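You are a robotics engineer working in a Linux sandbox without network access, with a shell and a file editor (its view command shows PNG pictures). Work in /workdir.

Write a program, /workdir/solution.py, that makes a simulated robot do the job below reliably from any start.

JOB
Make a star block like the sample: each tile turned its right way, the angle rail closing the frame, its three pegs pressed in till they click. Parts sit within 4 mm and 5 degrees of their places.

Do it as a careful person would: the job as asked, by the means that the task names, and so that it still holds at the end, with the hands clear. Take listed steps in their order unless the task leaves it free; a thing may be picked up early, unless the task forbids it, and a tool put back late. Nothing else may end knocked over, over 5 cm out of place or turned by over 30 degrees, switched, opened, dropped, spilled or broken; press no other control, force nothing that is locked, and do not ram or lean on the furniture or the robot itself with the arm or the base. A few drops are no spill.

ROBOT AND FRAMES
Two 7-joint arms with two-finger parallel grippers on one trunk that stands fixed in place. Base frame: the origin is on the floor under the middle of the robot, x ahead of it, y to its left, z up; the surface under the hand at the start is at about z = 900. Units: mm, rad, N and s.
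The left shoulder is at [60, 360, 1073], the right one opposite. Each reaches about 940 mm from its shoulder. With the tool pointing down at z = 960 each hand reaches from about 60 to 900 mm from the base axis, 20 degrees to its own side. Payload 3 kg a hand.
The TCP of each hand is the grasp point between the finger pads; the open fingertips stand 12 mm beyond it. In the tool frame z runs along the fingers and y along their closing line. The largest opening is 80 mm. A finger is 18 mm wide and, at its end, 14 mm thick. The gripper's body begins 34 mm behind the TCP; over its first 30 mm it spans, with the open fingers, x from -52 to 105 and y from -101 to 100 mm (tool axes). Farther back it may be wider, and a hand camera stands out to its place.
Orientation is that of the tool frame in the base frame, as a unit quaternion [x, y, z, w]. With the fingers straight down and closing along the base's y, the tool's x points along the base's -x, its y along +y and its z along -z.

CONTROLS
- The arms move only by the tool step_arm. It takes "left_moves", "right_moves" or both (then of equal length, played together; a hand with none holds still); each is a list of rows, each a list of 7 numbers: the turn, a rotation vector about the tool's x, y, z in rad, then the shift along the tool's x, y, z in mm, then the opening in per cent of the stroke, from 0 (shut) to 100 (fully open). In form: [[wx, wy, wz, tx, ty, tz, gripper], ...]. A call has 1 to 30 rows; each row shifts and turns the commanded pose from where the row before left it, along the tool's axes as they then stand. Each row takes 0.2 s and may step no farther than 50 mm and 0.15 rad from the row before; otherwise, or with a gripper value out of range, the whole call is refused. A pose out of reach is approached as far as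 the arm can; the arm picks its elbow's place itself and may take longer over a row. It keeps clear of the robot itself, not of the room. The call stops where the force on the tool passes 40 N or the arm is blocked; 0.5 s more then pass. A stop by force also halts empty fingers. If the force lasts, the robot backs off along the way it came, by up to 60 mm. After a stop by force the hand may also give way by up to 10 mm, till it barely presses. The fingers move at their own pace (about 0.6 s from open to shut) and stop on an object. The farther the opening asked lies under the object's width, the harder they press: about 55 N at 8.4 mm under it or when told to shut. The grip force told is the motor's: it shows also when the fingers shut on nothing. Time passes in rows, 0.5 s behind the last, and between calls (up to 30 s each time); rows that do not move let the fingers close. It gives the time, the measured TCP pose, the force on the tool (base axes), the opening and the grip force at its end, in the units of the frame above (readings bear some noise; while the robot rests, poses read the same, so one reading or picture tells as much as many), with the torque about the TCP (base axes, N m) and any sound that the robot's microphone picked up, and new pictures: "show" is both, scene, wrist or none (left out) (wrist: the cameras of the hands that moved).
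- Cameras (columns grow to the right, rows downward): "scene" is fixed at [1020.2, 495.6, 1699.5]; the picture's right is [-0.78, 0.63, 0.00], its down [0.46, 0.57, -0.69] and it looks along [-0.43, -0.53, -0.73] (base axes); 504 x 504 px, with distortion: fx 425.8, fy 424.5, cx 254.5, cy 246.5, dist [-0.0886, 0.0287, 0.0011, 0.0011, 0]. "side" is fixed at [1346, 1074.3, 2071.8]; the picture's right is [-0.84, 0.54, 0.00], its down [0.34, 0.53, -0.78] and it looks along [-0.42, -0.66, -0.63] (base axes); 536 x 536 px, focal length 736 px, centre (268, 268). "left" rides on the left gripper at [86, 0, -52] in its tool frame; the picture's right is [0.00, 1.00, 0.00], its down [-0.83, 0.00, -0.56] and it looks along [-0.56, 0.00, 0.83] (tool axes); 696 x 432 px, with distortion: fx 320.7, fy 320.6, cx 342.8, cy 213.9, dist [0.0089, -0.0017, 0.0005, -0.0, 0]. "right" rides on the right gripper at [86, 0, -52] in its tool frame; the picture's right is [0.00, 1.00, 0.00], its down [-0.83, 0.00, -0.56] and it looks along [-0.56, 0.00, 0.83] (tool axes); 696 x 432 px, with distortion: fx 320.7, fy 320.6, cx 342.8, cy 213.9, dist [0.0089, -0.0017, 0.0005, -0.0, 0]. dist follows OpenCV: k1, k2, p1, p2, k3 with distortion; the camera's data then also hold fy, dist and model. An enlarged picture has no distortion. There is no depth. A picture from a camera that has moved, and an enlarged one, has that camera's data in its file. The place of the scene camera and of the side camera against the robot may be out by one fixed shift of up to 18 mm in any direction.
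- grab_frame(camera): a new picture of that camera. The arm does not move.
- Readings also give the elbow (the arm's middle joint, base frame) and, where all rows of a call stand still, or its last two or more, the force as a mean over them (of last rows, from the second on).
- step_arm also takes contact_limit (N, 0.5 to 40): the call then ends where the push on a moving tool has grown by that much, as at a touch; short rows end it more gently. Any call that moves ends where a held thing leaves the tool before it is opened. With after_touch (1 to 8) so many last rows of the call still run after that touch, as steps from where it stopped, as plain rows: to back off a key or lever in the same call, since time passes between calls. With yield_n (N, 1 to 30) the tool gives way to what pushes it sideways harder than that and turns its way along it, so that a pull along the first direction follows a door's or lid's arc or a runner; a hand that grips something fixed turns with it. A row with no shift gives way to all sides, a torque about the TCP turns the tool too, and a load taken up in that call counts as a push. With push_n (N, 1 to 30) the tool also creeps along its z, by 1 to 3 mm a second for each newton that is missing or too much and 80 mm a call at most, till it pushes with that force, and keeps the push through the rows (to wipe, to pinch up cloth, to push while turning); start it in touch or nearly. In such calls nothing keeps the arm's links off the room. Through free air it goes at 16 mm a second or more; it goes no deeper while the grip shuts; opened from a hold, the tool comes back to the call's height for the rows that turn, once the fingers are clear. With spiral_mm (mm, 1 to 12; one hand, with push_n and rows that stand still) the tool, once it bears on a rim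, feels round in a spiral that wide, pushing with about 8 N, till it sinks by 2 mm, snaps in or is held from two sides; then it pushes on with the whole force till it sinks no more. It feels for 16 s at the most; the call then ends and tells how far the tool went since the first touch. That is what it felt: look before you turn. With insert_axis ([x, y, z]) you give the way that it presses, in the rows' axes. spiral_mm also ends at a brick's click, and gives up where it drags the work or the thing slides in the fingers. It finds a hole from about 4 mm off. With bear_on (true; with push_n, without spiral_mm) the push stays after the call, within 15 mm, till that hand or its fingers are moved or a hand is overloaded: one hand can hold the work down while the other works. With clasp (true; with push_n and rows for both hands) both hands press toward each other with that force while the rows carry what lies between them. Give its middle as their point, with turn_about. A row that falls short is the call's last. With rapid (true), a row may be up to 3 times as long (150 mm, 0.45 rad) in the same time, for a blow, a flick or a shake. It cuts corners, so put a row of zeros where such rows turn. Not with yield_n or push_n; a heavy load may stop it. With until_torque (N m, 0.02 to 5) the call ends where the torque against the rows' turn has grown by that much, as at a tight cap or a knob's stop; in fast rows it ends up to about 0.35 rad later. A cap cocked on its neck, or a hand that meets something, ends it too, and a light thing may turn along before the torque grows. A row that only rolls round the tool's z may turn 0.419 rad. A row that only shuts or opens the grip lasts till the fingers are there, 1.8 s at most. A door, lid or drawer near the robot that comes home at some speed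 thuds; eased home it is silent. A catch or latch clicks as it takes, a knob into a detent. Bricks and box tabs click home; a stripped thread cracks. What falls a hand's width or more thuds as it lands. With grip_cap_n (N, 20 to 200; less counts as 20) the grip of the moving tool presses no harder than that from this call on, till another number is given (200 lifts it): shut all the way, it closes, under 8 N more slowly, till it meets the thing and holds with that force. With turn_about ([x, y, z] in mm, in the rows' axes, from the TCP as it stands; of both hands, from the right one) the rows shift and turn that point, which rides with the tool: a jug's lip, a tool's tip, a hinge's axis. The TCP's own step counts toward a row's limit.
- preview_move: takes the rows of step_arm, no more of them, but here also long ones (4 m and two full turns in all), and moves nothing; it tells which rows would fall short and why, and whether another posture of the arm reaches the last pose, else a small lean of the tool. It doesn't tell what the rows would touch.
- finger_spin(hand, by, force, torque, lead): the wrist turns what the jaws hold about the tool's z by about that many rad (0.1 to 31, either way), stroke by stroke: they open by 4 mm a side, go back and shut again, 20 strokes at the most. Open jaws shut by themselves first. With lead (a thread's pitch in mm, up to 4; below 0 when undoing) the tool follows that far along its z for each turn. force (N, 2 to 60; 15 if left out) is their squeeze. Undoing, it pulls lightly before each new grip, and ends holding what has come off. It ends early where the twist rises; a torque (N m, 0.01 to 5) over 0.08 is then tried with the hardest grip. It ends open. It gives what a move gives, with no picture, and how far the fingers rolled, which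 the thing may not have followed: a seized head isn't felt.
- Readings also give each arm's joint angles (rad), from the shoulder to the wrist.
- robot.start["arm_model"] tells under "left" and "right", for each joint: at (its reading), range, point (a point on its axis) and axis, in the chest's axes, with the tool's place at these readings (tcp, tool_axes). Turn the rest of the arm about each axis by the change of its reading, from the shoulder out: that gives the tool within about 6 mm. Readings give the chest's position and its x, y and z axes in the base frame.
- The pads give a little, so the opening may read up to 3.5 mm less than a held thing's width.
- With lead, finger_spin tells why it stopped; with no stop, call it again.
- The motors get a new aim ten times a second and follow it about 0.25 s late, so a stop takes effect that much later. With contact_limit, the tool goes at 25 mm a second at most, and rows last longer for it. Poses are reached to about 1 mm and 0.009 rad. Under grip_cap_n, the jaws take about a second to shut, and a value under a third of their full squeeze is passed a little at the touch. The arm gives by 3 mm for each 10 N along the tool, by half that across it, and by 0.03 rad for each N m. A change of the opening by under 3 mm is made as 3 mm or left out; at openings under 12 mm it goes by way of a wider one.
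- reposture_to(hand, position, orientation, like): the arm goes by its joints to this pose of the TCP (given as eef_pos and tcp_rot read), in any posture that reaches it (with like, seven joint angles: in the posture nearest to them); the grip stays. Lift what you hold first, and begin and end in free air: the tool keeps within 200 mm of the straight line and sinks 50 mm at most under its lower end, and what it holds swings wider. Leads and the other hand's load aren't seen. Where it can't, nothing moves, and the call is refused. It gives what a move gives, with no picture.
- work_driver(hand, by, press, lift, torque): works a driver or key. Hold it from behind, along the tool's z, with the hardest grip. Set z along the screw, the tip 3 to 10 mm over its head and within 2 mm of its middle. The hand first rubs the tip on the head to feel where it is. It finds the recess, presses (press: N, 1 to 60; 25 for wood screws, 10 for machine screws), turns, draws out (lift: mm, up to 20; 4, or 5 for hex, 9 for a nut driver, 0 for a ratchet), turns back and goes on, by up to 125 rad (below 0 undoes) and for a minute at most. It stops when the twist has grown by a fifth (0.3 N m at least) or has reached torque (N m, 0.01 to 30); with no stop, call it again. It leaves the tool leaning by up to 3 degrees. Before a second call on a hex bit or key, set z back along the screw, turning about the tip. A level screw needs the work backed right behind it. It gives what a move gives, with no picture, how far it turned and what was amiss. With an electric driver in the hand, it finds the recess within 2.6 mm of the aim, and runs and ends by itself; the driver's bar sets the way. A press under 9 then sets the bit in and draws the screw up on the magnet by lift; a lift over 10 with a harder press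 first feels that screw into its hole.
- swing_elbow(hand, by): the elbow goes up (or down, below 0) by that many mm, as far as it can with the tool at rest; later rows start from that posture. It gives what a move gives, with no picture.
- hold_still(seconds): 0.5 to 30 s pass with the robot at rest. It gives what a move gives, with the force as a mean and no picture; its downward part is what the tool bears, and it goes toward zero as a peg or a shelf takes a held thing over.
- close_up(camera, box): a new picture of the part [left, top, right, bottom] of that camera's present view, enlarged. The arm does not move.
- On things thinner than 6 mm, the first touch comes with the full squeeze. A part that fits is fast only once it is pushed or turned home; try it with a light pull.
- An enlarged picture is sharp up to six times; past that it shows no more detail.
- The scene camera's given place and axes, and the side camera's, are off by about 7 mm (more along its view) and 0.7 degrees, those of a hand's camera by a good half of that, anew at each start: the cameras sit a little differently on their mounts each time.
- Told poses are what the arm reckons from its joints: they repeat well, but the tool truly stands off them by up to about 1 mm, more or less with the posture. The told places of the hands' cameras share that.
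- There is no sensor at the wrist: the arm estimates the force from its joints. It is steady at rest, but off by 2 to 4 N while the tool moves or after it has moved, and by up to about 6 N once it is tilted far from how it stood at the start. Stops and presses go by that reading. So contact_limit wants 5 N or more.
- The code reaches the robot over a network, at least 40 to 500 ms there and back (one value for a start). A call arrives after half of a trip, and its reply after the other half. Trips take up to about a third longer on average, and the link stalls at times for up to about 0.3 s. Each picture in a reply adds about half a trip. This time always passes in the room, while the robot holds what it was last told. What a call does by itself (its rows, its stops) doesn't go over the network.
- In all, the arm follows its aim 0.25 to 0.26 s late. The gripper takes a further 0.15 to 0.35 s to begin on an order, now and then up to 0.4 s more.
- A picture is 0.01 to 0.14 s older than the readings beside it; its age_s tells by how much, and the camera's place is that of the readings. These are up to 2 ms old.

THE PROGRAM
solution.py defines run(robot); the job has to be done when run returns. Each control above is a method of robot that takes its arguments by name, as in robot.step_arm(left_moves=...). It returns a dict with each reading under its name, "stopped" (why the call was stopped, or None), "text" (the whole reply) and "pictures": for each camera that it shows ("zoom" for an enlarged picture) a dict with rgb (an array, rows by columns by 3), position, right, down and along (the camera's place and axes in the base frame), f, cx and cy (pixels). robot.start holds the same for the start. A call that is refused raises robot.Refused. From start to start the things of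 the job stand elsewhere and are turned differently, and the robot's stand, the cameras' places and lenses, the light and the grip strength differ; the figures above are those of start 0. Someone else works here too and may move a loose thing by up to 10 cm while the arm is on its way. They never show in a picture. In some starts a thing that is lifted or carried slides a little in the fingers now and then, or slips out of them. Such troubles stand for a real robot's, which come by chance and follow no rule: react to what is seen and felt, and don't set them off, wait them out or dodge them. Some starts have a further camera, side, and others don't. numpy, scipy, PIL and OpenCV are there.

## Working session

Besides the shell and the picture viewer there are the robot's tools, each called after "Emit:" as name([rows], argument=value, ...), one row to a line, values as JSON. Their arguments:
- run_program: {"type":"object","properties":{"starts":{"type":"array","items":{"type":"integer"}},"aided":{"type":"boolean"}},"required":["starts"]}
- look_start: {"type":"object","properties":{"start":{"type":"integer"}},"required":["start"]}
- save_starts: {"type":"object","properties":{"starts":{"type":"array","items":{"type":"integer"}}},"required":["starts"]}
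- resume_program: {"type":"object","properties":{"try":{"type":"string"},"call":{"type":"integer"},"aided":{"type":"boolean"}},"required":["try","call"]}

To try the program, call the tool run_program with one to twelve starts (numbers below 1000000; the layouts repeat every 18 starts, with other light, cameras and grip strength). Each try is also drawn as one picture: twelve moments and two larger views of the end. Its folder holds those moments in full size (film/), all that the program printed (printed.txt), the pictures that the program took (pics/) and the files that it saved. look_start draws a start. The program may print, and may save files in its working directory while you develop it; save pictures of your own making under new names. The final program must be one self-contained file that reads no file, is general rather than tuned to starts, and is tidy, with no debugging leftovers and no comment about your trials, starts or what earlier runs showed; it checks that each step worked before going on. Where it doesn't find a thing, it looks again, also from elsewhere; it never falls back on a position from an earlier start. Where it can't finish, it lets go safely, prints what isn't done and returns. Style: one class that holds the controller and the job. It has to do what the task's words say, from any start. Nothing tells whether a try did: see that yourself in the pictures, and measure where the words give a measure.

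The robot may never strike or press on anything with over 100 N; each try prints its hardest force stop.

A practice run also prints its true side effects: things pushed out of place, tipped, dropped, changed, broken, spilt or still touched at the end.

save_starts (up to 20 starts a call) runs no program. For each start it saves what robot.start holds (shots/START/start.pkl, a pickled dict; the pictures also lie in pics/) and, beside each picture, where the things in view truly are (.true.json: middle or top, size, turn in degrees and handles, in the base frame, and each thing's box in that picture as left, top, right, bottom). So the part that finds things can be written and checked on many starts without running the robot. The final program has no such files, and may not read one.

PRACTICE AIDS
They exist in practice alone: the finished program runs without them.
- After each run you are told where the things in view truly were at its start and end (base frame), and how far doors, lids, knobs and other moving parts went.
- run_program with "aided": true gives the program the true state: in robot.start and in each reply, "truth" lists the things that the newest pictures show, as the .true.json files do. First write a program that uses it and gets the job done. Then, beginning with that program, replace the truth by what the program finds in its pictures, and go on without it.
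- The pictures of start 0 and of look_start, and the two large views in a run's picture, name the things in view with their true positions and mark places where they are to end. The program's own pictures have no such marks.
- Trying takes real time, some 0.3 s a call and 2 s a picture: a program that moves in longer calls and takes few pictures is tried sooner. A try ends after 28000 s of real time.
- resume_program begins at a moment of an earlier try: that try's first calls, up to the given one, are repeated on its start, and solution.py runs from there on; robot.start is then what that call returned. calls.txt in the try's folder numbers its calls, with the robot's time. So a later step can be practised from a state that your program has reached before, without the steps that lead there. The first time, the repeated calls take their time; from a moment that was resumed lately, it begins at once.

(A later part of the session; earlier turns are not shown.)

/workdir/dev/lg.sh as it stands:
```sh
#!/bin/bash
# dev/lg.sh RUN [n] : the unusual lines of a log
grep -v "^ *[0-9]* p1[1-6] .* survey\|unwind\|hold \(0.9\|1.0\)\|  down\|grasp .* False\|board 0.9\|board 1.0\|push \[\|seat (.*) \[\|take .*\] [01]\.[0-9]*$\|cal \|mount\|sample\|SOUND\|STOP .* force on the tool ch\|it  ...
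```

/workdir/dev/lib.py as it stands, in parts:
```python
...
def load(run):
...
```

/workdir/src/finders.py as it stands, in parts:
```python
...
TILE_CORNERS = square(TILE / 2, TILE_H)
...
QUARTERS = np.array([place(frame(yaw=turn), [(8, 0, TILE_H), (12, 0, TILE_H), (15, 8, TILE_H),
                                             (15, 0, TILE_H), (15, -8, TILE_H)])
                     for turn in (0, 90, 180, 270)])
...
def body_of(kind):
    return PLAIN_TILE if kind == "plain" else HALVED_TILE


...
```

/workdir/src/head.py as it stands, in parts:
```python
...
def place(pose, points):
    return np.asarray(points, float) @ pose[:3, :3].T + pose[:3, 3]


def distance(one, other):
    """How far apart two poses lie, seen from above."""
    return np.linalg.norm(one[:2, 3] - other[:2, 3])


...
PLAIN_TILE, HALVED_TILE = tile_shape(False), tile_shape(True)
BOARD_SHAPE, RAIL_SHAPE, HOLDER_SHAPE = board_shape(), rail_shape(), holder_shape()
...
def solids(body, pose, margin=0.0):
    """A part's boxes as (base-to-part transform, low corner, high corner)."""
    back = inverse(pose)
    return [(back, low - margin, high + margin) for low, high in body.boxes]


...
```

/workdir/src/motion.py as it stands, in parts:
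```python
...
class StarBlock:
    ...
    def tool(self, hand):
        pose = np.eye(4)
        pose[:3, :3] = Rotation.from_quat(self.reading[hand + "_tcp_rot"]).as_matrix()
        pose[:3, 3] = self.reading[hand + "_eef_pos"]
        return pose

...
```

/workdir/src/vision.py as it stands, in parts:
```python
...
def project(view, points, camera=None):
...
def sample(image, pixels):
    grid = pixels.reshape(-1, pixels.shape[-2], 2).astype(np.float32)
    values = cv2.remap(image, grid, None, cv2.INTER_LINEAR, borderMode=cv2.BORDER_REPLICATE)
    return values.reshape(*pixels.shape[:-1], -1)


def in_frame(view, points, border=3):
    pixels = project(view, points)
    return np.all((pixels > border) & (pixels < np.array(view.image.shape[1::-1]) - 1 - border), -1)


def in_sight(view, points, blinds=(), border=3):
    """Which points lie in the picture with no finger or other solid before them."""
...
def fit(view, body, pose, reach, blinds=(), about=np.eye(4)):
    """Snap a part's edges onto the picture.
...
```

```bash
cd /workdir && sed -n 250,560p src/job.py
```

```text
        for _, _, end in sorted(options):
            start = end - np.r_[run * ahead, 0, 0, 0]
            if min(self.clearance(stance, 0, *but) for stance in (start, end - np.r_[4 * ahead, 0, 0, 0])) < 0:
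                continue
            self.travel(hand, raised(start, 20), floor=start[2] + 20, opening=0)
            stopped = self.move(hand, start, contact_limit=8) or self.move(hand, end, contact_limit=12)
            self.note("  push", end, bool(stopped), stance_of(self.tool(hand), end[3]) - end, self.reading[hand + "_ft_force"])  #DBG
            back = self.arms[hand].aim - np.r_[3 * ahead, 0, 0, 0]
            self.move(hand, back, self.within_reach(hand, raised(back, 30)))
            return
        self.note("  no push", point, ahead)  #DBG

    def pointing(self, point, *but):
        """A hand and its stance with the shut fingertips on top of the point, or None."""
        for lean, hand, yaw in itertools.product(LEANS, (self.hand, "right"), (0, 90, -90, 180)):
            stance = self.stance_for(hand, tool_pose([*point + [0, 0, lowest(lean)], yaw, lean, 0]))
            if stance is not None and self.clearance(raised(stance, 2), 0, *but) > 0:
                return hand, stance
        return None

    # ------------------------------------------------------------ the tiles

    def strays(self):
        """The loose tiles that lie on the board or lean on it."""
        return [tile for tile in self.tiles if tile.pose[2, 3] > MAT_Z + 1 and self.on_board(tile.pose)]

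    def missing(self):
        """The kinds of which fewer tiles are known than are still to be laid."""
        known = [tile.kind for tile in self.tiles if tile.quality > SURE]
        wanted = [self.design[cell][0] for cell in CELLS if cell not in self.laid]
        return [kind for kind in STOCK if known.count(kind) < wanted.count(kind)]

    def spot_stray(self, view, centre, radius):
        """The best seen tile of a missing kind in the view that is neither laid nor listed, or None."""
        fixed = solids(BOARD_SHAPE, self.board) + self.laid_solids()
        known = [tile.pose[:3, 3] for tile in self.tiles if tile.quality > SURE]
        tiles = [tile for tile in find_strays(view, centre, radius, fixed)
                 if tile.kind in self.missing() and not inside(place(tile.pose, TILE_CORE), fixed + self.fixtures)
                 and all(np.linalg.norm(tile.pose[:3, 3] - spot) > 11 for spot in known)]
        self.note("strays", self.missing(), *[np.r_[coords(tile.pose), 100 * tile.quality] for tile in tiles[:4]])  #DBG
        return max(tiles, key=lambda tile: tile.quality, default=None)

    def recover_tile(self):
        """Find the tile that got away and list it, and see that it has not knocked the laid ones."""
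        found = []
        for view, point in self.retrace():
            found += filter(None, [self.spot_stray(view, point, 130)])
            if found and found[-1].quality > SURE:
                break
        self.tiles += sorted(found, key=lambda tile: tile.quality)[-1:]
        self.tidy_tiles()

    def tile_ways(self, hand, tile, sides=(0, 90, 180, 270)):
        """The ways to take a tile by two of its sides or, at odd angles, by two of its corners."""
        ways = []
        for lean, side, height in itertools.product(LEANS, sides, (4.0, 6.5, 9.0)):
            width, back = (TILE, 24) if side % 90 == 0 else (TILE * np.sqrt(2), TIP)
            grip = tool_pose([back * np.sin(np.radians(lean)), 0, height + lowest(lean), 0, lean, 0])
            cost = abs(lean) / 4 + 2 * (height - 4) + (width - TILE) / 2
            ways.append(self.way_to(hand, tile, frame(yaw=side) @ grip, width, cost))
        return list(filter(None, ways))

    def setting(self, hold, cell, turn):
        """Where to set a held tile down: short of its cell, with room for the finger between."""
        goal, strays = cell_pose(cell, turn), [tile.pose for tile in self.strays()]
        axis = int(np.argmax(np.abs((goal @ hold)[:2, 1])))
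        ahead, aside = np.eye(3)[axis], np.eye(3)[1 - axis]
        for gap in (19, 31, 43, 55, 67):
            guided = gap < 35 or cell[1 - axis] == 0
            pose = shifted(goal, -gap * ahead - (0.3 if guided else 1.5) * aside)
            stance = self.stance_for("right", self.board @ pose @ hold)
            if stance is not None and pose[axis, 3] > 16 - BOARD and self.clearance(stance, 44, *strays) > 0:
                return SimpleNamespace(pose=pose, stance=stance, axis=axis, gap=gap,
                                       aside=self.board[:3, :3] @ aside)
        return None

    def direct_way(self, tiles, cell):
        """The best way for the right hand to bring one of the tiles to the cell, or None."""
        kind, turn = self.design[cell]
        ways = [way for tile in tiles if tile.kind == kind for way in self.tile_ways("right", tile)]
        best, least = None, np.inf
        for way in sorted(ways, key=lambda way: way.cost):
            for each in (0, 90, 180, 270) if kind == "plain" else [turn]:
                setting = way.cost < least and self.setting(way.hold, cell, each)
                if setting:
                    cost = way.cost + (setting.gap - 19) / 12 + abs(setting.stance[3] - way.stance[3]) / 200
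                    if cost < least:
                        best, least, way.turn, way.setting = way, cost, each, setting
        return best

    def take_tile(self, way):
        """Look at the tile from close by and pick it up. Returns whether it is in the hand."""
        tile = way.part
        if not self.approach(way, 75):
            return False
        view, grounded = self.look(way.hand), tile.pose[2, 3] < MAT_Z + 1
        seen = self.note_tiles(view, tile.pose[:3, 3], 140) if grounded else []
        self.tiles = [other for other in self.tiles if other is not tile]
        if not grounded:
            seen = list(filter(None, [measure_stray(view, tile.pose, self.parts())]))
            self.tiles += seen
        fresh = next((other for other in seen if other.kind == tile.kind and distance(other.pose, tile.pose) < 10), None)
        self.note("take", way.hand, tile.kind, way.stance, fresh and coords(inverse(tile.pose) @ fresh.pose), fresh and fresh.quality)  #DBG
        if fresh is None:
            self.lost = None if grounded else tile.pose[:3, 3]
            return False
        turn = coords(inverse(fresh.pose) @ tile.pose)[3]
        if tile.kind == "plain":
            fresh.pose = fresh.pose @ frame(yaw=turn - wrap(turn, 90))
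        stance = stance_of(fresh.pose @ way.hold, way.stance[3])
        if (np.abs(stance - way.stance).max() > 20 or self.overreach(way.hand, stance) > 5
                or self.widest_opening(stance, fresh.pose, way.width) is None):
            return False
        self.tiles = [other for other in self.tiles if other is not fresh]
        if grounded and not self.on_board(fresh.pose, 50):
            self.vacated.append(fresh.pose)
        return self.grasp(way, fresh.pose, fresh.pose[:3, 2])

    def fetch_tile(self, tiles, cell):
        """Move a tile that can't be laid from where it is to a free place. Returns whether there was a way."""
        ways = [way for hand in self.arms for tile in tiles for way in self.tile_ways(hand, tile, range(0, 360, 45))]
        kind = self.design[cell][0]
        way = self.find_room(ways, np.eye(4), lambda moved: moved.kind != kind or self.direct_way([moved], cell))
        if way is not None and self.take_tile(way) and self.carry_off(way):
            self.tiles.append(way.moved)
        return way is not None

    def drag_tile(self, tile):
        """With the fingertips on its top, pull a hemmed-in tile into the open. Returns whether there was a way."""
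        others = self.parts(tile.pose) + self.fixtures
        ground = place(tile.pose, square(TILE / 2))[:, 2].min()
        touch = self.pointing(place(tile.pose, [0, 0, TILE_H]), tile.pose)
        for run, heading in itertools.product((25, 45, 70) if touch else (), range(0, 360, 30)):
            (hand, start), step = touch, place(frame(yaw=heading), [run, 0, 0])
            end = start + np.r_[step, 0, 0, 0]
            moved = SimpleNamespace(pose=frame(*end[:2], ground, coords(tile.pose)[3]))
            path = [moved.pose] + [shifted(tile.pose, step * k / 5) for k in range(1, 6)]
            if any(inside(place(pose, TILE_RIM), others) for pose in path) or not self.reachable(hand, end):
                continue
            self.tiles = [other for other in self.tiles if other is not tile]
            if self.tile_ways("right", moved):
                self.note("drag", start, step)  #DBG
                self.use(hand)
                self.travel(hand, raised(start, 15), floor=start[2] + 15, opening=0)
                self.move(hand, raised(start, -6), pace=3, contact_limit=5)
                self.move(hand, np.r_[end[:2], self.arms[hand].aim[2:]], pace=4, push_n=6)
                self.lift(hand, 50)
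                self.lost = end[:3]
                return True
            self.tiles.append(tile)
        return False

    def misfit(self, cell, pose):
        """How far a tile at this pose on the board is short of its cell along x and y, and how far askew."""
        kind, turn = self.design[cell]
        return (cell_pose(cell) - pose)[:2, 3], wrap(coords(pose)[3] - turn, 90 if kind == "plain" else 360)

    def sits(self, cell, pose, short_by, askew_by):
        short, askew = self.misfit(cell, pose)
        return short.max() < short_by and abs(askew) < askew_by

    def measure_laid(self, view, cell, pose):
        """The pose on the board of the cell's tile, which lies about at this pose, or None."""
        kind, blinds = self.design[cell][0], solids(BOARD_SHAPE, self.board) + self.laid_solids(cell)
        guesses = [self.board @ pose @ frame(yaw=-share * self.misfit(cell, pose)[1]) for share in (1, 0)]
        rough = best_fit(view, body_of(kind), guesses, [9, 9, 0, 10, 0, 0], blinds)
        tile = fit_tile(view, kind, rough.pose, blinds)
        if tile is None:
            return None
        seen, turned = read_tile(view, tile.pose, blinds, 0.85)
        wrong = seen not in (None, "plain") and (seen != kind or not np.allclose(turned, tile.pose))
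        return None if wrong else inverse(self.board) @ tile.pose

    def push_tile(self, pose, cell, axis, extra=0.5):
        """Push the tile at this pose on the board along one axis into its cell."""
        point = pose[:3, 3] + [0, 0, 4]
        point[axis] = cell_pose(cell)[axis, 3] - TILE / 2 + extra
        run = point[axis] - place(pose, TILE_CORNERS)[:, axis].min() + 5
        self.push(place(self.board, point), self.board[:3, axis], run)

    def seat(self, cell, pose):
        """Check the tile at this pose on the board and nudge it into its cell. Returns whether it is there."""
        for attempt in range(7):
            pose = self.measure_laid(self.view_board(solids(PLAIN_TILE, self.board @ pose, 3)), cell, pose)
            self.note("  seat", cell, *(("NOT SEATED",) if pose is None else self.misfit(cell, pose)))  #DBG
            if pose is None:
                break
            if self.sits(cell, pose, *((1.3, 2) if attempt < 2 else (2.5, 4))):
                self.laid[cell] = pose
                return True
            axis = int(np.argmax(self.misfit(cell, pose)[0]))
            self.push_tile(pose, cell, axis, min(0.4 * (attempt + 2), 2))
            pose[axis, 3] = cell_pose(cell)[axis, 3]
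        self.lost = place(self.board, cell_pose(cell)[:3, 3])
        return False

    def tidy_tiles(self):
        """Measure the laid tiles anew and nudge back those that have left their cells."""
        self.use("right")
        view = self.view_board()
        poses = {cell: self.measure_laid(view, cell, pose) for cell, pose in self.laid.items()}
        for cell, pose in poses.items():
            if pose is not None and not self.sits(cell, pose, 2.5, 4):
                self.note("tidy", cell, *self.misfit(cell, pose))  #DBG
                del self.laid[cell]
                if not self.seat(cell, pose):
                    self.laid[cell], self.lost = pose, None

    def bring_tile(self, way, cell):
        """Carry the held tile to the board and push it into its cell. Returns whether it sits there."""
        hold, setting = way.hold, way.setting
        for _ in range(2):
            self.travel("right", self.within_reach("right", raised(setting.stance, 30)))
            hold = self.check_hold("right", body_of(way.part.kind), hold)
            if hold is None:
                return False
            setting = self.setting(hold, cell, way.turn) or setting
            if self.set_down("right", setting.stance, 44, 4 * setting.aside):
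                self.push_tile(setting.pose, cell, setting.axis)
                return self.seat(cell, cell_pose(cell, way.turn))
            if not self.loaded("right"):
                return False
        self.put_back()
        self.tiles.append(way.part)
        self.lost = setting.stance[:3]
        return False

    def slides_home(self, tile, cell):
        """Whether a stray lies flat on the board, turned about right, where pushes can bring it to the cell."""
        pose = inverse(self.board) @ tile.pose
        short, askew = self.misfit(cell, pose)
        return (tile.kind == self.design[cell][0] and abs(pose[2, 3] - FLOOR_H) < 1 and slope(pose) < 1
                and abs(askew) < 25 and short.min() > -3 and short.max() < 90)

    def lay(self, cell):
        kind, surveys = self.design[cell][0], 0
        for _ in range(16):
            if self.lost is not None:
                self.recover_tile()
            strays = self.strays()
            if strays and self.slides_home(strays[0], cell):
                self.tiles = [other for other in self.tiles if other is not strays[0]]
                if self.seat(cell, inverse(self.board) @ strays[0].pose):
                    return
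                continue
            tiles = [tile for tile in self.tiles if tile.kind == kind]
            tiles = strays or [tile for tile in tiles if tile.quality > SURE] or tiles
            way = self.direct_way(tiles, cell)
            if way is not None:
                if self.take_tile(way) and self.bring_tile(way, cell):
                    return
            elif not self.fetch_tile(tiles, cell) and not any(map(self.drag_tile, tiles)):
                if surveys == 2:
                    break
                self.survey()
                surveys += 1
        raise RuntimeError(f"I can't get a {kind} tile into row {cell[0] + 1}, column {cell[1] + 1}")

    # ------------------------------------------------------------ the rail

    def rail_way(self):
        """The best way to take the rail by a leg and set it down beside the tiles, or None."""
        ways = []
        for axis, along, side, lean in itertools.product((0, 1), (42, 32, 56), (0, 180), LEANS):
            ahead, aside = np.eye(3)[axis], np.eye(3)[1 - axis]
            hold = frame(*along * aside, 90 * (1 - axis) + side) @ tool_pose([0, 0, 3.5 + lowest(lean), 0, lean, 0])
            way = self.way_to("right", SimpleNamespace(pose=self.rail), hold, RAIL_W,
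                              abs(lean) / 4 + abs(along - 42) / 8 + axis)
            if way is not None:
                slant = frame(*along * aside, 3 * (2 * axis - 1)) @ frame(*-along * aside)
                way.goal, way.aside = shifted(RAIL_HOME, -16.5 * ahead - 1.5 * aside) @ slant, aside
                way.landing = self.stance_for("right", self.board @ way.goal @ hold)
                if way.landing is not None and self.clearance(way.landing, 22, self.rail) > -1:
                    way.cost += 5 * (abs(way.landing[3] - way.stance[3]) > 185)
                    ways.append(way)
        return min(ways, key=lambda way: way.cost, default=None)

    def bring_rail(self):
        """Carry the rail onto the board. Returns whether it was set down there."""
        way, known = self.rail_way(), self.rail
        if way is None or not self.approach(way, 110):
            self.rail = None
            return False
        dropped = slope(known) > 0.1 or known[2, 3] > MAT_Z + 0.1
        self.rail = find_rail(self.look("right"), known[:3, 3], 200, self.parts(known), [known], dropped)
        self.note("rail", way.stance, self.rail is not None and coords(inverse(known) @ self.rail))  #DBG
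        if self.rail is None or np.abs(coords(inverse(known) @ self.rail)).max() > 10:
            self.lost = known[:3, 3] if self.rail is None and dropped else None
            return False
        pose, hold, self.rail = self.rail, way.hold, None
        if not self.grasp(way, pose):
            return False
        for _ in range(2):
            self.travel("right", self.within_reach("right", raised(way.landing, 35)), floor=OVERHEAD + 15)
            hold = self.check_hold("right", RAIL_SHAPE, hold)
            if hold is None:
                return False
            landing = stance_of(self.board @ way.goal @ hold, way.landing[3])
            if self.set_down("right", landing, 22, 2.5 * self.board[:3, :3] @ way.aside):
                self.rail = self.board @ way.goal
                return True
            if not self.loaded("right"):
                return False
        self.put_back()
        return False

    def rail_short(self, rail):
        """How far each hole of a rail at this pose is short of the board's hole, along the board's x and y."""
        holes = RAIL_HOLES @ np.eye(2, 3)
        return (place(RAIL_HOME, holes) - place(inverse(self.board) @ rail, holes))[:, :2]
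```

```bash
cd /workdir && sed -n 560,880p src/job.py; cat dev/debug.py dev/drops.py dev/lib.py dev/t39.py
```

```text
    def push_rail(self, axis, along):
        """Push a leg till the finger meets the board's side below it, so that the two are flush."""
        point, flank = np.array([along, along, FLOOR_H - 5]), np.zeros((2, 3))
        point[axis] = 0.5 - BOARD
        flank[:, axis], flank[:, 1 - axis] = -RAIL_W / 2, along - RAIL_SEAT + np.array([-12, 12])
        nearest = min(place(inverse(self.board) @ self.rail, flank)[:, axis].min(), -BOARD)
        self.push(place(self.board, point), self.board[:3, axis], point[axis] - nearest + 6, self.rail)

    def seat_rail(self, slack=0.0):
        """Push the rail home till its holes stand over those of the board. Returns whether they do."""
        for attempt in range(10):
            view = self.view_board(solids(RAIL_SHAPE, self.board @ RAIL_HOME, 1))
            last, home = coords(inverse(self.board) @ self.rail), coords(RAIL_HOME)
            last[[2, 4, 5]] = home[[2, 4, 5]]
            guesses = [self.board @ frame(*last + (home - last) * share) for share in (1, 0.66, 0.33, 0)]
            found = best_fit(view, RAIL_SHAPE, guesses, [6, 6, 0, 3, 0, 0], self.parts(self.rail))
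            found = fit(view, RAIL_SHAPE, found.pose, [3, 3, 0, 1.5, 0, 0], self.parts(self.rail))
            short, allowed = self.rail_short(found.pose), slack + 0.07 * attempt
            self.note("  rail seat", found.quality, short)  #DBG
            if found.quality < 0.6:
                return False
            self.rail = found.pose
            if short.max() < 0.9 + allowed and short.min() > -1.3 - allowed:
                return True
            self.use("right")
            legs = [(short[[0, 1 + axis], axis], axis) for axis in (0, 1)]
            (corner, end), axis = max(legs, key=lambda leg: leg[0].max())
            self.push_rail(axis, -48 if min(corner, end) > 0.5 * max(corner, end) else 55 if end > corner else -75)
        return False

    def recover_rail(self):
        """Find the rail where it was dropped or else wherever it lies on the mat."""
        for view, point in self.retrace() if self.lost is not None else ():
            self.rail = find_rail(self.look(self.hand), point, 260, self.parts(), [self.board @ RAIL_HOME], True)
            self.note("dropped rail", self.rail is not None and coords(self.rail))  #DBG
            if self.rail is not None:
                return
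        self.survey()

    def close_frame(self):
        for _ in range(8):
            if self.rail is None:
                self.recover_rail()
            if self.rail is None:
                break
            self.tidy_tiles()
            short, height = self.rail_short(self.rail), place(self.rail, RAIL_HOLES @ np.eye(2, 3))[:, 2]
            near = short.min() > -15 and short.max() < 35 and np.abs(height - LEVELS[1]).max() < 6
            if near or self.bring_rail():
                if self.seat_rail():
                    return
                self.rail, self.lost = None, self.rail[:3, 3]
        raise RuntimeError("I can't close the frame with the rail")

    # ------------------------------------------------------------ the pegs

    def peg_pose(self, hole, depth=SHAFT_H):
        """The pose of a peg whose tip is that deep in one of the rail's holes."""
        return self.rail @ frame(*RAIL_HOLES[hole], RAIL_H + PEG_H - depth)

    def pegs_in_holder(self):
        """Look at the holder, and for it if it is not where it was. Returns the pegs in it."""
        for _ in range(2):
            if self.holder is None:
                self.survey()
            if self.holder is None:
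                break
            point = place(self.holder, [0, 0, HOLDER_H])
            view = self.inspect(self.hand, point, 210, radius=110)
            self.note_holder(view, point, 120)
            if self.holder is not None:
                blinds = solids(HOLDER_SHAPE, self.holder)
                pegs = (measure_peg(view, self.holder @ slot, [3, 3, 0, 0, 0, 0], blinds) for slot in SLOTS)
                return list(filter(None, pegs))
        return []

    def recover_peg(self):
        """Find the peg that got away and list it."""
        for view, point in self.retrace():
            pegs = [peg for level in (ground_under(view, frame(*point), 60), LEVELS[2])
                    for peg in find_fallen_pegs(view, point, 130, level, self.parts())
                    if not inside(place(peg.pose, [0, 0, -HEAD_H / 2]), self.parts() + self.fixtures)]
            self.note("fallen", *[np.r_[coords(peg.pose), 100 * peg.quality] for peg in pegs])  #DBG
            pegs = sift(self.fallen + pegs, PEG_H)
            found, self.fallen = len(pegs) > len(self.fallen), pegs
            if found:
                return

    def peg_ways(self, hand, peg):
        """The ways to take a peg by its head so that it can be stood in a hole."""
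        if slope(peg.pose) < 45:
            holds = [(frame(yaw=side) @ tool_pose([0, 0, lowest(lean) - HEAD_H, 0, lean, 0]), abs(lean))
                     for lean in LEANS for side in range(0, 360, 30)]
        else:
            head = inverse(peg.pose) @ frame(*place(peg.pose, [0, 0, -HEAD_H / 2]), heading_of(peg.pose))
            holds = [(head @ tool_pose([-6, 0, lowest(lean) - HEAD_R + 2, side, lean, 0]), -abs(lean))
                     for side, lean in ((180, 50), (180, 45), (180, 40), (0, -30), (0, -25))]
        ways = (self.way_to(hand, peg, hold, 2 * HEAD_R, cost) for hold, cost in holds)
        return list(filter(None, ways))

    def over_hole(self, hand, hold, hole, near_yaw):
        """The pose of a held peg at the hole's mouth, turned so that the arm gets it in, or None."""
        options = []
        for turn in range(0, 360, 15):
            pose = self.peg_pose(hole, 0) @ frame(yaw=turn)
            stance = self.stance_for(hand, pose @ hold)
            if (stance is not None and self.overreach(hand, raised(stance, 12)) < -5
                    and self.clearance(raised(stance, -RAIL_H), 26) > 0.5):
                options.append((abs(stance[3] - near_yaw), turn, pose))
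        return min(options)[2] if options else None

    def peg_way(self, pegs):
        """The best way to bring one of the pegs to one of the open holes, or None."""
        ways = [way for hand in self.arms for peg in pegs for way in self.peg_ways(hand, peg)]
        for way in ways:
            way.cost += 3 * (way.hand != self.hand) + abs(way.stance[3]) / 60
            way.cost += self.overreach("right", way.stance) / 200
        for hole in (2, 0, 1):
            for way in sorted(ways, key=lambda way: way.cost) if hole not in self.pinned else ():
                if self.over_hole(way.hand, way.hold, hole, 0) is not None:
                    way.hole = hole
                    return way
        return None

    def take_peg(self, way):
        """Look at the peg from close by and pick it up. Returns whether it is in the hand."""
        pose, standing = way.part.pose, slope(way.part.pose) < 45
        self.fallen = [peg for peg in self.fallen if peg is not way.part]
        found = self.approach(way, 45 if standing else 70) and measure_peg(
            self.look(way.hand, place(pose, [0, 0, -HEAD_H]) + square(42)), pose,
            [4, 4, 0, 0, 0, 0] if standing else [0, 4, 4, 0, 0, 8], self.parts())
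        self.note("peg", way.hand, way.stance, found and coords(inverse(pose) @ found.pose), *measure_peg.last)  #DBG
        if not found:
            self.lost = None if standing else pose[:3, 3]
        return bool(found) and self.grasp(way, found.pose)

    def fetch_peg(self, peg):
        """Move a fallen peg to where it can be taken by its head. Returns whether there was a way."""
        head, middle = (inverse(peg.pose) @ frame(*place(peg.pose, [0, 0, -depth]), heading_of(peg.pose))
                        for depth in (HEAD_H / 2, PEG_H / 2))
        ways = []
        for hand, side, lean, aside in itertools.product(self.arms, range(0, 360, 90), LEANS, (0, 4, -4)):
            grip = tool_pose([aside, 0, lowest(lean) - HEAD_R + 2, 0, lean, 0])
            centre, width = (head, 2 * HEAD_R) if side % 180 == 0 else (middle, PEG_H)
            cost = abs(lean) / 4 + abs(aside) + width / 4
            ways.append(self.way_to(hand, peg, centre @ frame(yaw=side) @ grip, width, cost))
        way = self.find_room(filter(None, ways), PEG_AT_REST, lambda moved: self.peg_way([moved]))
        if way is not None and self.take_peg(way) and self.carry_off(way):
            self.lost = way.landing[:3]
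        return way is not None

    def aim_peg(self, hand, hold, hole):
        """Touch the rail beside the hole with the held peg, and look at the two in one picture.

        Returns the hold as it truly is and the peg's pose at the hole's mouth, or None.
        """
        mouth = self.over_hole(hand, hold, hole, self.arms[hand].aim[3])
        if mouth is None:
            return None
        behind = min(RAIL_RUNS[hole] @ self.rail[:3, :3].T, key=lambda run: run @ (mouth @ hold)[:3, 0])
        beside = self.stance_for(hand, mouth @ hold) + np.r_[10 * behind, 0, 0, 0]
        near = np.linalg.norm(self.arms[hand].aim[:2] - beside[:2]) < 20
        self.travel(hand, raised(beside, 12), floor=beside[2] + (12 if near else 30))
        if self.loaded(hand):
            self.move(hand, raised(beside, -8), pace=3, contact_limit=7)
        if not self.loaded(hand):
            return None
        rim = mouth @ frame(z=-PEG_H)
        view = self.look(hand, place(rim, [*square(22), *square(22, 45)]))
        sight = view.eye - rim[:3, 3]
        if 20 < np.degrees(np.arcsin(sight[2] / np.linalg.norm(sight))) < 72:
            peg = measure_held_peg(view, hold, rim[2, 3])
            found = fit(view, HOLE_SHAPE, rim, [3, 3, 0, 0, 0, 0], solids(PEG_SHAPE, peg, 1))
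            self.note("  aim", hole, *measure_held_peg.last, found.quality, found.count, (found.pose - rim)[:2, 3])  #DBG
            mouth = found.pose @ frame(z=PEG_H) if found.quality > 0.6 else mouth
        else:
            peg = view.tool @ inverse(hold)
            peg[2, 3] = mouth[2, 3]
        self.lift(hand, 5)
        return inverse(peg) @ view.tool, mouth

    def stand_peg(self, hand, hold, hole):
        """Lower the held peg into the hole and let go. Returns whether it did let go."""
        arm = self.arms[hand]
        for _ in range(5):
            aimed = self.aim_peg(hand, hold, hole)
            if aimed is None:
                break
            (hold, mouth), before = aimed, hold
            if slope(before @ inverse(hold)) > 4:
                continue
            touch = stance_of(mouth @ hold, arm.aim[3])
            self.move(hand, raised(touch, 3))
            touch[:2] -= 0.7 * np.clip(self.position(hand)[:2] - touch[:2], -1, 1)
            if self.loaded(hand):
                self.move(hand, raised(touch, -RAIL_H), pace=3, contact_limit=12)
            self.note("  lower", stance_of(self.tool(hand), touch[3]) - touch, self.reading[hand + "_ft_force"])  #DBG
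            if self.loaded(hand) and self.position(hand)[2] > touch[2] - 7:
                self.send(hand, [arm.aim] * 3, push_n=9, spiral_mm=6, insert_axis=(-hold[2, :3]).tolist())
                self.note("  spiral", stance_of(self.tool(hand), touch[3]) - touch, self.reading["stopped"])  #DBG
            if not self.loaded(hand):
                break
            if self.position(hand)[2] < touch[2] - 7:
                self.grip(hand, 26)
                self.lift(hand, 35)
                return True
            self.lift(hand, 20)
        self.put_back()
        return False

    def peg_stands(self, hole):
        """Whether a peg is seen standing in the hole."""
        for yaw in (0, 70):
            view = self.inspect(self.hand, self.peg_pose(hole)[:3, 3], 170, yaw, 0, 45)
            for depth in (RAIL_H - 3, RAIL_H + 1, RAIL_H + 5, SHAFT_H):
                found = measure_peg(view, self.peg_pose(hole, depth), [2.5, 2.5, 0, 0, 0, 0], solids(RAIL_SHAPE, self.rail))
                self.note("  stands", depth, *measure_peg.last)  #DBG
                if found:
                    return True
        return False

    def press_peg(self, hole):
        """Press on the peg's head with the shut fingers. Returns whether it is home."""
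        touch, clicks = self.pointing(self.peg_pose(hole)[:3, 3]), self.clicks
        if touch is None:
            return False
        hand, end = touch
        self.use(hand)
        for depth, force in ((15, 30), (24, 37)):
            self.travel(hand, raised(end, 22), floor=end[2] + 22, opening=0)
            self.move(hand, raised(end, -depth), pace=1.4, contact_limit=force)
            proud = self.position(hand)[2] - end[2]
            self.note("  press", hand, end, self.clicks - clicks, proud, self.reading[hand + "_ft_force"])  #DBG
            self.move(hand, self.within_reach(hand, raised(end, 30)))
            if self.clicks > clicks:
                return True
        return -2.5 < proud < 0.5

    def pin_rail(self):
        hunts = [(-150, -150, 0), (100, -150, 0), (100, 150, 0)]
        for _ in range(16):
            if len(self.pinned) == len(RAIL_HOLES):
                return
            if self.lost is not None:
                self.recover_peg()
            way = self.peg_way(self.fallen)
            if way is None and any(map(self.fetch_peg, self.fallen)):
                continue
            way = way or self.peg_way(self.pegs_in_holder())
            if way is None and not hunts:
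                break
            if way is None:
                self.lost = place(self.board, hunts.pop(0))
            elif self.take_peg(way):
                self.lift(way.hand, 20)
                if self.stand_peg(way.hand, way.hold, way.hole):
                    self.lost = self.position(way.hand)
                if self.peg_stands(way.hole):
                    if not self.press_peg(way.hole):
                        raise RuntimeError("a peg won't click home")
                    self.pinned, self.lost = [*self.pinned, way.hole], None
                if len(self.pinned) < 2:
                    self.seat_rail(0.5)
        raise RuntimeError("I can't get all pegs into the rail")

    # ------------------------------------------------------------ the whole job

    def prepare(self):
        for _ in range(3):
            self.locate_board()
            self.fixtures = [(inverse(self.board), np.array([-165, -700, 0]), np.array([400, -342, 300]))]
            self.study_sample()
            if self.calibrate_camera("left", 0.7):
                return self.survey()
        raise RuntimeError("I can't calibrate the left camera")

    def verify(self):
        """Take a last look at the block."""
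        self.use("right")
        view = self.view_board()
        poses = {cell: self.measure_laid(view, cell, pose) for cell, pose in self.laid.items()}
        rail = fit(view, RAIL_SHAPE, self.rail, [5, 5, 0, 2, 0, 0], self.parts(self.rail))
        self.note("verify", [np.nan if pose is None else self.misfit(cell, pose)[0].max() for cell, pose in poses.items()], rail.quality, self.rail_short(rail.pose))  #DBG
        if any(pose is not None and not self.sits(cell, pose, 4, 5) for cell, pose in poses.items()):
            raise RuntimeError("a tile has left its place")
        if np.abs(self.rail_short(rail.pose)).max() > 4:
            raise RuntimeError("the rail has left its place")

    def work(self):
        self.prepare()
        for cell in CELLS:
            self.lay(cell)
        self.close_frame()
        self.pin_rail()
        self.verify()

    def finish(self):
        """Do the job as far as it goes and end with the hands empty and clear."""
        try:
            self.work()
            print("Done: the tiles are laid like the sample, the rail closes the frame and the pegs are home.")
        except (RuntimeError, self.robot.Refused) as trouble:
            print(f"Not done: {trouble}. {len(self.laid)} of 16 tiles are laid, {len(self.pinned)} of 3 pegs are in.")
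            self.put_back()
        self.park(self.hand)


def run(robot):
    StarBlock(robot).finish()


def _fmt(x):
    if isinstance(x, (float, np.floating)): return "%.2f" % x
    if isinstance(x, (np.ndarray, list)):
        try: return "[" + " ".join("%.1f" % v for v in np.ravel(x)) + "]"
        except Exception: pass
    return str(x)
def _note(self, *a):
    with open("log.txt", "a") as f:
        f.write("%5.0f p%d c%d " % (self.reading["time_s"], getattr(self, "npic", 0) - 1, getattr(self.robot, "ncall", 0)) + " ".join(_fmt(x) for x in a) + "\n")
def _keep(self, picture, tool, arm, width):
    import pickle
    self.npic = getattr(self, "npic", 0) + 1
    p = {k: v for k, v in picture.items() if k != "rgb"}
    st = {k: getattr(self, k) for k in vars(self) if k not in ("robot", "reading")}
    with open("views.pk", "ab") as f: pickle.dump((p, tool, arm.mount, arm.balance, width, st, getattr(self.robot, "ncall", 0)), f)
StarBlock.note, StarBlock.keep = _note, _keep
class _Count:
    def __init__(self, robot):
        self.r, self.ncall, self.start, self.Refused = robot, 0, robot.start, robot.Refused
        self.last, self.shut = robot.start, {}
        self.rng = np.random.default_rng(int(abs(sum(self.start["left_eef_pos"]) * 1000)) + DROP.get("seed", 0))
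    def __getattr__(self, name):
        f = getattr(self.r, name)
        def call(**k):
            self.ncall += 1
            out = _drop(self, f, k) if name == "step_arm" else f(**k)
            self.last = out if "left_width" in out or "right_width" in out else self.last
            snd = [l for l in out.get("text", "").split("\n") if "sound" in l.lower() or "heard" in l.lower()]
            if snd:
                with open("log.txt", "a") as g: g.write("      c%d SOUND %s\n" % (self.ncall, snd))
            return out
        return call
DROP = {}
def _drop(self, f, k):
    key = "right_moves" if "right_moves" in k else "left_moves"
    hand, rows = key[:-6], k[key]
    last = getattr(self, "last", self.start)
    width = last.get(hand + "_width", 0)
    what = "tile" if width > 30 else "rail" if width > 15.5 else "peg"
    held = getattr(self, "shut", {}).get(hand) and width > 4 and all(r[6] == 0 for r in rows)
    self.shut = {**getattr(self, "shut", {}), hand: rows[-1][6] == 0}
    if held and what in DROP and DROP[what][1] > 0 and "push_n" not in k and len(rows) > 1:
        hits = np.flatnonzero(self.rng.random(len(rows)) < DROP[what][0])
        if len(hits):
            DROP[what][1] -= 1
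            n = hits[0]
            rows = [list(r) for r in rows[:n + 3]]
            for r in rows[n:]: r[6] = min(100, (width + 9) / 0.8)
            self.ncall += 1
            f(**{**k, key: rows})
            out = dict(f(**{key: [[0, 0, 0, 0, 0, 0, 0]]}))
            out["stopped"] = "TEST DROP"
            with open("log.txt", "a") as g: g.write("      c%d TEST DROP %s row %d\n" % (self.ncall, what, n))
            return out
    return f(**k)
_run = run
def run(robot):
    import traceback, time
    t = time.process_time()
    try: _run(_Count(robot))
    except Exception: print(traceback.format_exc()[-600:])
    print("cpu %.0f" % (time.process_time() - t))
DROP.update(tile=[0.012,6], rail=[0.03,1], peg=[0.025,2], seed=0)
import sys, json, glob, pickle, time, os
import numpy as np, cv2
np.set_printoptions(precision=2,suppress=True,linewidth=160)
exec(open('/workdir/src/head.py').read()+open('/workdir/src/vision.py').read()+open('/workdir/src/finders.py').read())
def start_view(s,hand='right'):
    d=pickle.load(open(f'/workdir/shots/{s}/start.pkl','rb'))
    T=np.eye(4); T[:3,:3]=Rotation.from_quat(d[hand+'_tcp_rot']).as_matrix(); T[:3,3]=d[hand+'_eef_pos']
    th={}
    for f in glob.glob(f'/workdir/shots/{s}/pics/*.true.json'):
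        for t in json.load(open(f))['things']: th[tuple(t['centre'])]=t
    return make_view(d['pictures'][hand],T,np.eye(4),np.ones(3),80),list(th.values())
def draw(im,view,body,pose,col=(255,0,255),k=1):
    ok=in_sight(view,place(pose,body.edges.mean(1)),solids(body,pose,-0.4))
    for a,b in project(view,place(pose,body.edges[ok])):
        cv2.line(im,tuple(int(x) for x in ((a+.5)*k-.5)*16),tuple(int(x) for x in ((b+.5)*k-.5)*16),col,1,cv2.LINE_AA,4)
def show(ims,cols=2,out='/workdir/dev/a.png',w=696,h=432):
    ims=[cv2.resize(np.clip(i,0,255).astype(np.uint8),(w,h),interpolation=cv2.INTER_AREA) for i in ims]
    while len(ims)%cols: ims.append(ims[0]*0)
    cv2.imwrite(out,np.vstack([np.hstack(ims[i:i+cols]) for i in range(0,len(ims),cols)])[...,::-1])
exec(open('/workdir/src/motion.py').read()+open('/workdir/src/job.py').read())
StarBlock.note=lambda self,*a: print(*a)
def load(run):
    d=glob.glob(f'/workdir/runs/{run}')[0]; out=[]
    files=[f for f in sorted(glob.glob(d+'/pics/*.png')) if not os.path.basename(f).startswith('000')]
    with open(d+'/views.pk','rb') as f:
        while True:
            try: out.append(pickle.load(f))
            except EOFError: break
    files=files[-len(out):]
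    def get(k):
        p,tool,mount,bal,width,st,nc=out[k]
        v=make_view({**p,'rgb':cv2.imread(files[k])[...,::-1]},tool,mount,bal,width)
        j=StarBlock.__new__(StarBlock); j.__dict__.update(st); v.call=nc
        return v,j
    get.n=len(out)
    return get
exec(open('/workdir/dev/lib.py').read())
def u8(v): return np.ascontiguousarray(np.clip(v.image,0,255).astype(np.uint8))
ims=[]
g=load('021_start0'); v,j=g(80); t=[t for t in j.tiles if t.kind=='blue'][0]; print(coords(t.pose))
bl=solids(BOARD_SHAPE,j.board)+j.laid_solids()
p=on_level(v,t.pose,ground_under(v,t.pose,34)); print(coords(p), read_tile(v,p,bl)[0]); f=fit(v,HALVED_TILE,read_tile(v,p,bl)[1],[3,3,0,6,0,0],bl); print(f.quality,f.count, colour_names(sample(v.image,project(v,place(f.pose,QUARTERS)))), chroma(sample(v.image,project(v,place(f.pose,QUARTERS)))).mean(1))
im=u8(v); ims.append(im.copy()); draw(im,v,HALVED_TILE,f.pose); ims.append(im)
g=load('021_start9'); v,j=g(60); cell=(2,1); pose=cell_pose(cell,0); print(j.design[cell])
bl=solids(BOARD_SHAPE, j.board) + j.laid_solids(cell)
r=fit(v,HALVED_TILE,j.board@pose,[9,9,0,10,0,0],bl); print(r.quality,r.count,coords(inverse(j.board@pose)@r.pose)); print(fit_tile(v,'red',r.pose,bl)); print(read_tile(v,r.pose,bl,.85)); print(j.measure_laid(v,cell,pose))
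im=u8(v); ims.append(im.copy()); draw(im,v,HALVED_TILE,r.pose); ims.append(im)
show(ims,2)
```

```bash
cd /workdir && python3 dev/t39.py; ls runs | tr '\n' ' '; bash dev/lg.sh 021_start2 60 170
```

```text
[ 584.07 -241.17  900.    -90.04    0.      0.  ]
[ 584.07 -241.17  900.    -90.04    0.      0.  ] None
1.0 37 [['cream' 'cream' 'cream' 'cream' 'cream']
 ['blue' 'blue' 'blue' 'blue' 'blue']
 ['cream' 'cream' 'cream' 'cream' 'cream']
 ['cream' 'cream' 'cream' 'cream' 'cream']] [[ 0.04 -0.15]
 [-0.01 -0.22]
 [ 0.18  0.25]
 [ 0.18  0.25]]
('red', 0)
0.75 27 [-0.59 -0.92  0.   -0.21  0.    0.  ]
None
('red', array([[   1.  ,    0.01,    0.  ,  695.59],
       [  -0.01,    1.  ,    0.  , -105.39],
       [   0.  ,    0.  ,    1.  ,  917.  ],
       [   0.  ,    0.  ,    0.  ,    1.  ]]))
None
002_start1 003_start2 004_start2 005_start2 006_start0 006_start3 006_start5 007_start1 007_start12 007_start13 007_start14 007_start17 007_start26 007_start29 007_start43 008_start0 008_start1 009_start0 009_start1 009_start5 010_start1 011_start0 011_start1 011_start12 011_start5 012_start1 013_start1 014_start1 015_start0 015_start12 015_start16 015_start3 015_start5 015_start9 016_start3 017_start3 018_start3 019_start0 019_start1 019_start16 019_start4 019_start5 019_start6 020_start0 020_start1 020_start10 020_start16 020_start5 020_start7 021_start0 021_start15 021_start2 021_start9       c104 TEST DROP tile row 12
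  211 p26 c104 STOP right TEST DROP [725.5 -203.8 963.3 -0.1 0.0 0.0] [0.2 -0.5 0.8 -0.2 -0.1 -0.0]
  212 p26 c105 SLIP [725.7 -204.3 964.1 -0.2 -0.1 -0.0]
  215 p27 c107 strays ['plain'] [722.0 -200.0 917.0 82.9 0.0 0.0 100.0] [727.4 -65.3 942.7 -89.6 17.4 12.8 70.5] [724.2 -75.1 978.3 -89.1 21.8 8.8 66.7] [722.8 -74.4 980.
      c130 TEST DROP tile row 5
  262 p32 c130 STOP right TEST DROP [685.4 -82.8 963.3 180.0 0.0 0.0] [0.6 0.3 2.0 -0.1 -0.2 -0.1]
  262 p32 c131 SLIP [686.0 -82.5 965.3 179.9 -0.2 -0.1]
  268 p33 c133 strays ['blue'] [604.7 -51.0 933.0 -90.2 0.0 0.0 73.5] [604.6 -51.0 933.0 -90.6 0.0 0.0 65.7] [719.9 -140.6 933.0 179.5 0.0 0.0 63.6] [604.6 -51.0 933.0 -9
  272 p34 c135 strays ['blue'] [482.2 -128.3 920.2 -6.4 -3.4 -10.7 68.2]
  276 p35 c137 strays ['blue']
  281 p36 c139 strays ['blue'] [605.3 -52.3 933.0 -88.6 0.0 0.0 66.7] [785.8 46.9 923.6 9.2 -1.9 13.4 62.8] [723.2 -142.4 930.5 -179.9 11.8 2.1 81.8] [723.5 -104.6 930.2 
  295 p39 c145 survey -60 -150 11 ['blue'] True True
      c147 TEST DROP tile row 2
  301 p39 c147 STOP right TEST DROP [563.4 61.1 1193.6 20.0 15.0 0.0] [11.1 -125.7 -0.3 -7.5 0.1 -0.0]
  301 p40 c148 survey -90 190 11 ['blue'] True True
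  305 p41 c150 survey -190 380 11 ['blue'] True True
  308 p42 c152 survey 100 160 11 ['blue'] True True
  313 p43 c154 survey 100 -200 12 ['blue'] True True
  317 p44 c156 survey -200 -150 12 ['blue'] True True
      c158 TEST DROP tile row 3
  322 p44 c158 STOP right TEST DROP [468.1 5.3 1124.9 0.0 15.0 0.0] [0.4 -39.8 0.6 -0.1 -0.1 -0.1]
  322 p45 c159 survey -200 130 12 ['blue'] True True
  325 p46 c161 strays ['blue'] [605.2 -61.2 935.5 -91.0 15.7 4.9 66.7] [596.9 -93.9 976.1 -87.3 22.1 -9.4 79.1] [594.0 -102.4 986.6 -88.7 24.5 -16.2 72.1]
  325 p46 c161 survey -60 -150 13 ['blue'] True True
  333 p47 c163 strays ['blue']
  333 p47 c163 survey -90 190 13 ['blue'] True True
  340 p48 c165 strays ['blue']
  340 p48 c165 survey -190 380 13 ['blue'] True True
      c167 TEST DROP tile row 0
  348 p48 c167 STOP right TEST DROP [735.6 0.2 1070.3 50.0 -5.0 0.0] [-166.1 142.5 20.5 18.7 6.3 -0.1]
  348 p49 c168 strays ['blue']
  348 p49 c168 survey 100 160 13 ['blue'] True True
  355 p50 c170 strays ['blue']
  355 p50 c170 survey 100 -200 13 ['blue'] True True
  362 p51 c172 strays ['blue']
  362 p51 c172 survey -200 -150 13 ['blue'] True True
  369 p52 c174 strays ['blue']
  369 p52 c174 survey -200 130 13 ['blue'] True True
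  376 p53 c176 take right blue [599.8 -99.8 991.0 92.7 -22.1 -9.4] None None
  381 p54 c178 strays ['blue'] [609.2 -51.3 927.0 -91.2 -1.1 18.0 62.9] [605.1 -46.8 936.2 -88.7 18.4 7.5 63.6] [605.9 -45.6 926.4 -90.0 39.7 0.6 97.6]
      c224 TEST DROP tile row 2
  475 p62 c224 STOP right TEST DROP [685.5 -163.6 963.3 179.9 0.0 0.0] [-45.0 -72.8 2.3 0.5 -0.2 -0.1]
  476 p62 c225 SLIP [640.5 -236.4 965.6 180.5 -0.2 -0.1]
  482 p63 c227 strays ['red'] [604.5 -295.0 903.0 -179.2 0.0 0.0 100.0]
  567 p72 c275   hold 0.79 23 [0.1 -0.3 -0.9 0.0 -1.5 -0.0]
  596 p75 c293   hold 0.86 25 [-0.4 -0.2 0.2 -0.0 0.2 -0.0]
  823 p96 c414 rail [767.1 -269.2 918.8 180.0 0.0 0.0] [0.4 -0.3 0.0 -0.0 0.0 0.0]
      c420 TEST DROP rail row 8
  834 p96 c420 STOP right TEST DROP [558.0 -174.7 967.8 87.0 0.0 0.0] [53.1 -23.6 12.7 23.4 -0.1 0.1]
  835 p96 c421 SLIP [611.1 -198.3 980.5 110.4 -0.1 0.1]
  839 p98 c424 dropped rail [577.7 -215.3 907.7 0.3 -10.8 -1.4]
  850 p100 c428 survey -60 -150 0 [] False True
  855 p101 c430 survey -90 190 0 [] True True
  859 p102 c432 board 0.85 [-0.2 0.1 0.0]
  863 p103 c434 rail [713.6 -256.8 918.8 36.4 0.0 0.0] False
  866 p104 c436 survey -60 -150 0 [] False True
  871 p105 c438 survey -90 190 0 [] True True
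  875 p106 c440 board 0.85 [-0.0 0.2 0.0]
  879 p107 c442 rail [713.6 -257.2 918.8 36.5 0.0 0.0] False
  881 p108 c444 survey -60 -150 0 [] False True
```

```bash
cd /workdir && cat > dev/t40.py <<'EOF'
exec(open('/workdir/dev/lib.py').read())
rows=[]
for run in sorted(glob.glob('runs/019_*')+glob.glob('runs/020_*')+glob.glob('runs/021_*')+glob.glob('runs/015_*')):
    try: g=load(os.path.basename(run))
    except Exception as e: print(run,e); continue
    for k in range(g.n):
        try: v,j=g(k)
        except Exception: continue
        if j.board is None or not j.design: continue
        if v.tool[2,3]<1000 and not v.focal[0]>400: pass
        bl=solids(BOARD_SHAPE,j.board)
        items=[(t.kind,t.pose,0) for t in j.tiles if t.quality>0.9]+[(j.design[c][0],j.board@p,1) for c,p in j.laid.items()]
        for kind,pose,laid in items:
            if kind=='red': continue
            pts=place(pose,QUARTERS)
            if not in_sight(v,pts,bl,8).all() or not in_frame(v,place(pose,TILE_CORNERS),6).all(): continue
            if np.linalg.norm(v.eye-pose[:3,3])>450: continue
            f=fit(v,body_of(kind),pose,[2,2,0,3,0,0],bl+[s for c,p in j.laid.items() if distance(j.board@p,pose)>5 for s in solids(PLAIN_TILE,j.board@p)])
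            if f.quality<0.85 or f.count<18: continue
            col=sample(v.image,project(v,place(f.pose,QUARTERS)))
            rows.append((os.path.basename(run),k,kind,laid,col))
pickle.dump(rows,open('dev/tilecols.pk','wb')); print(len(rows))
EOF
time python3 dev/t40.py
```

```text
5813
real	1m42.569s
user	1m40.499s
sys	0m1.550s
```

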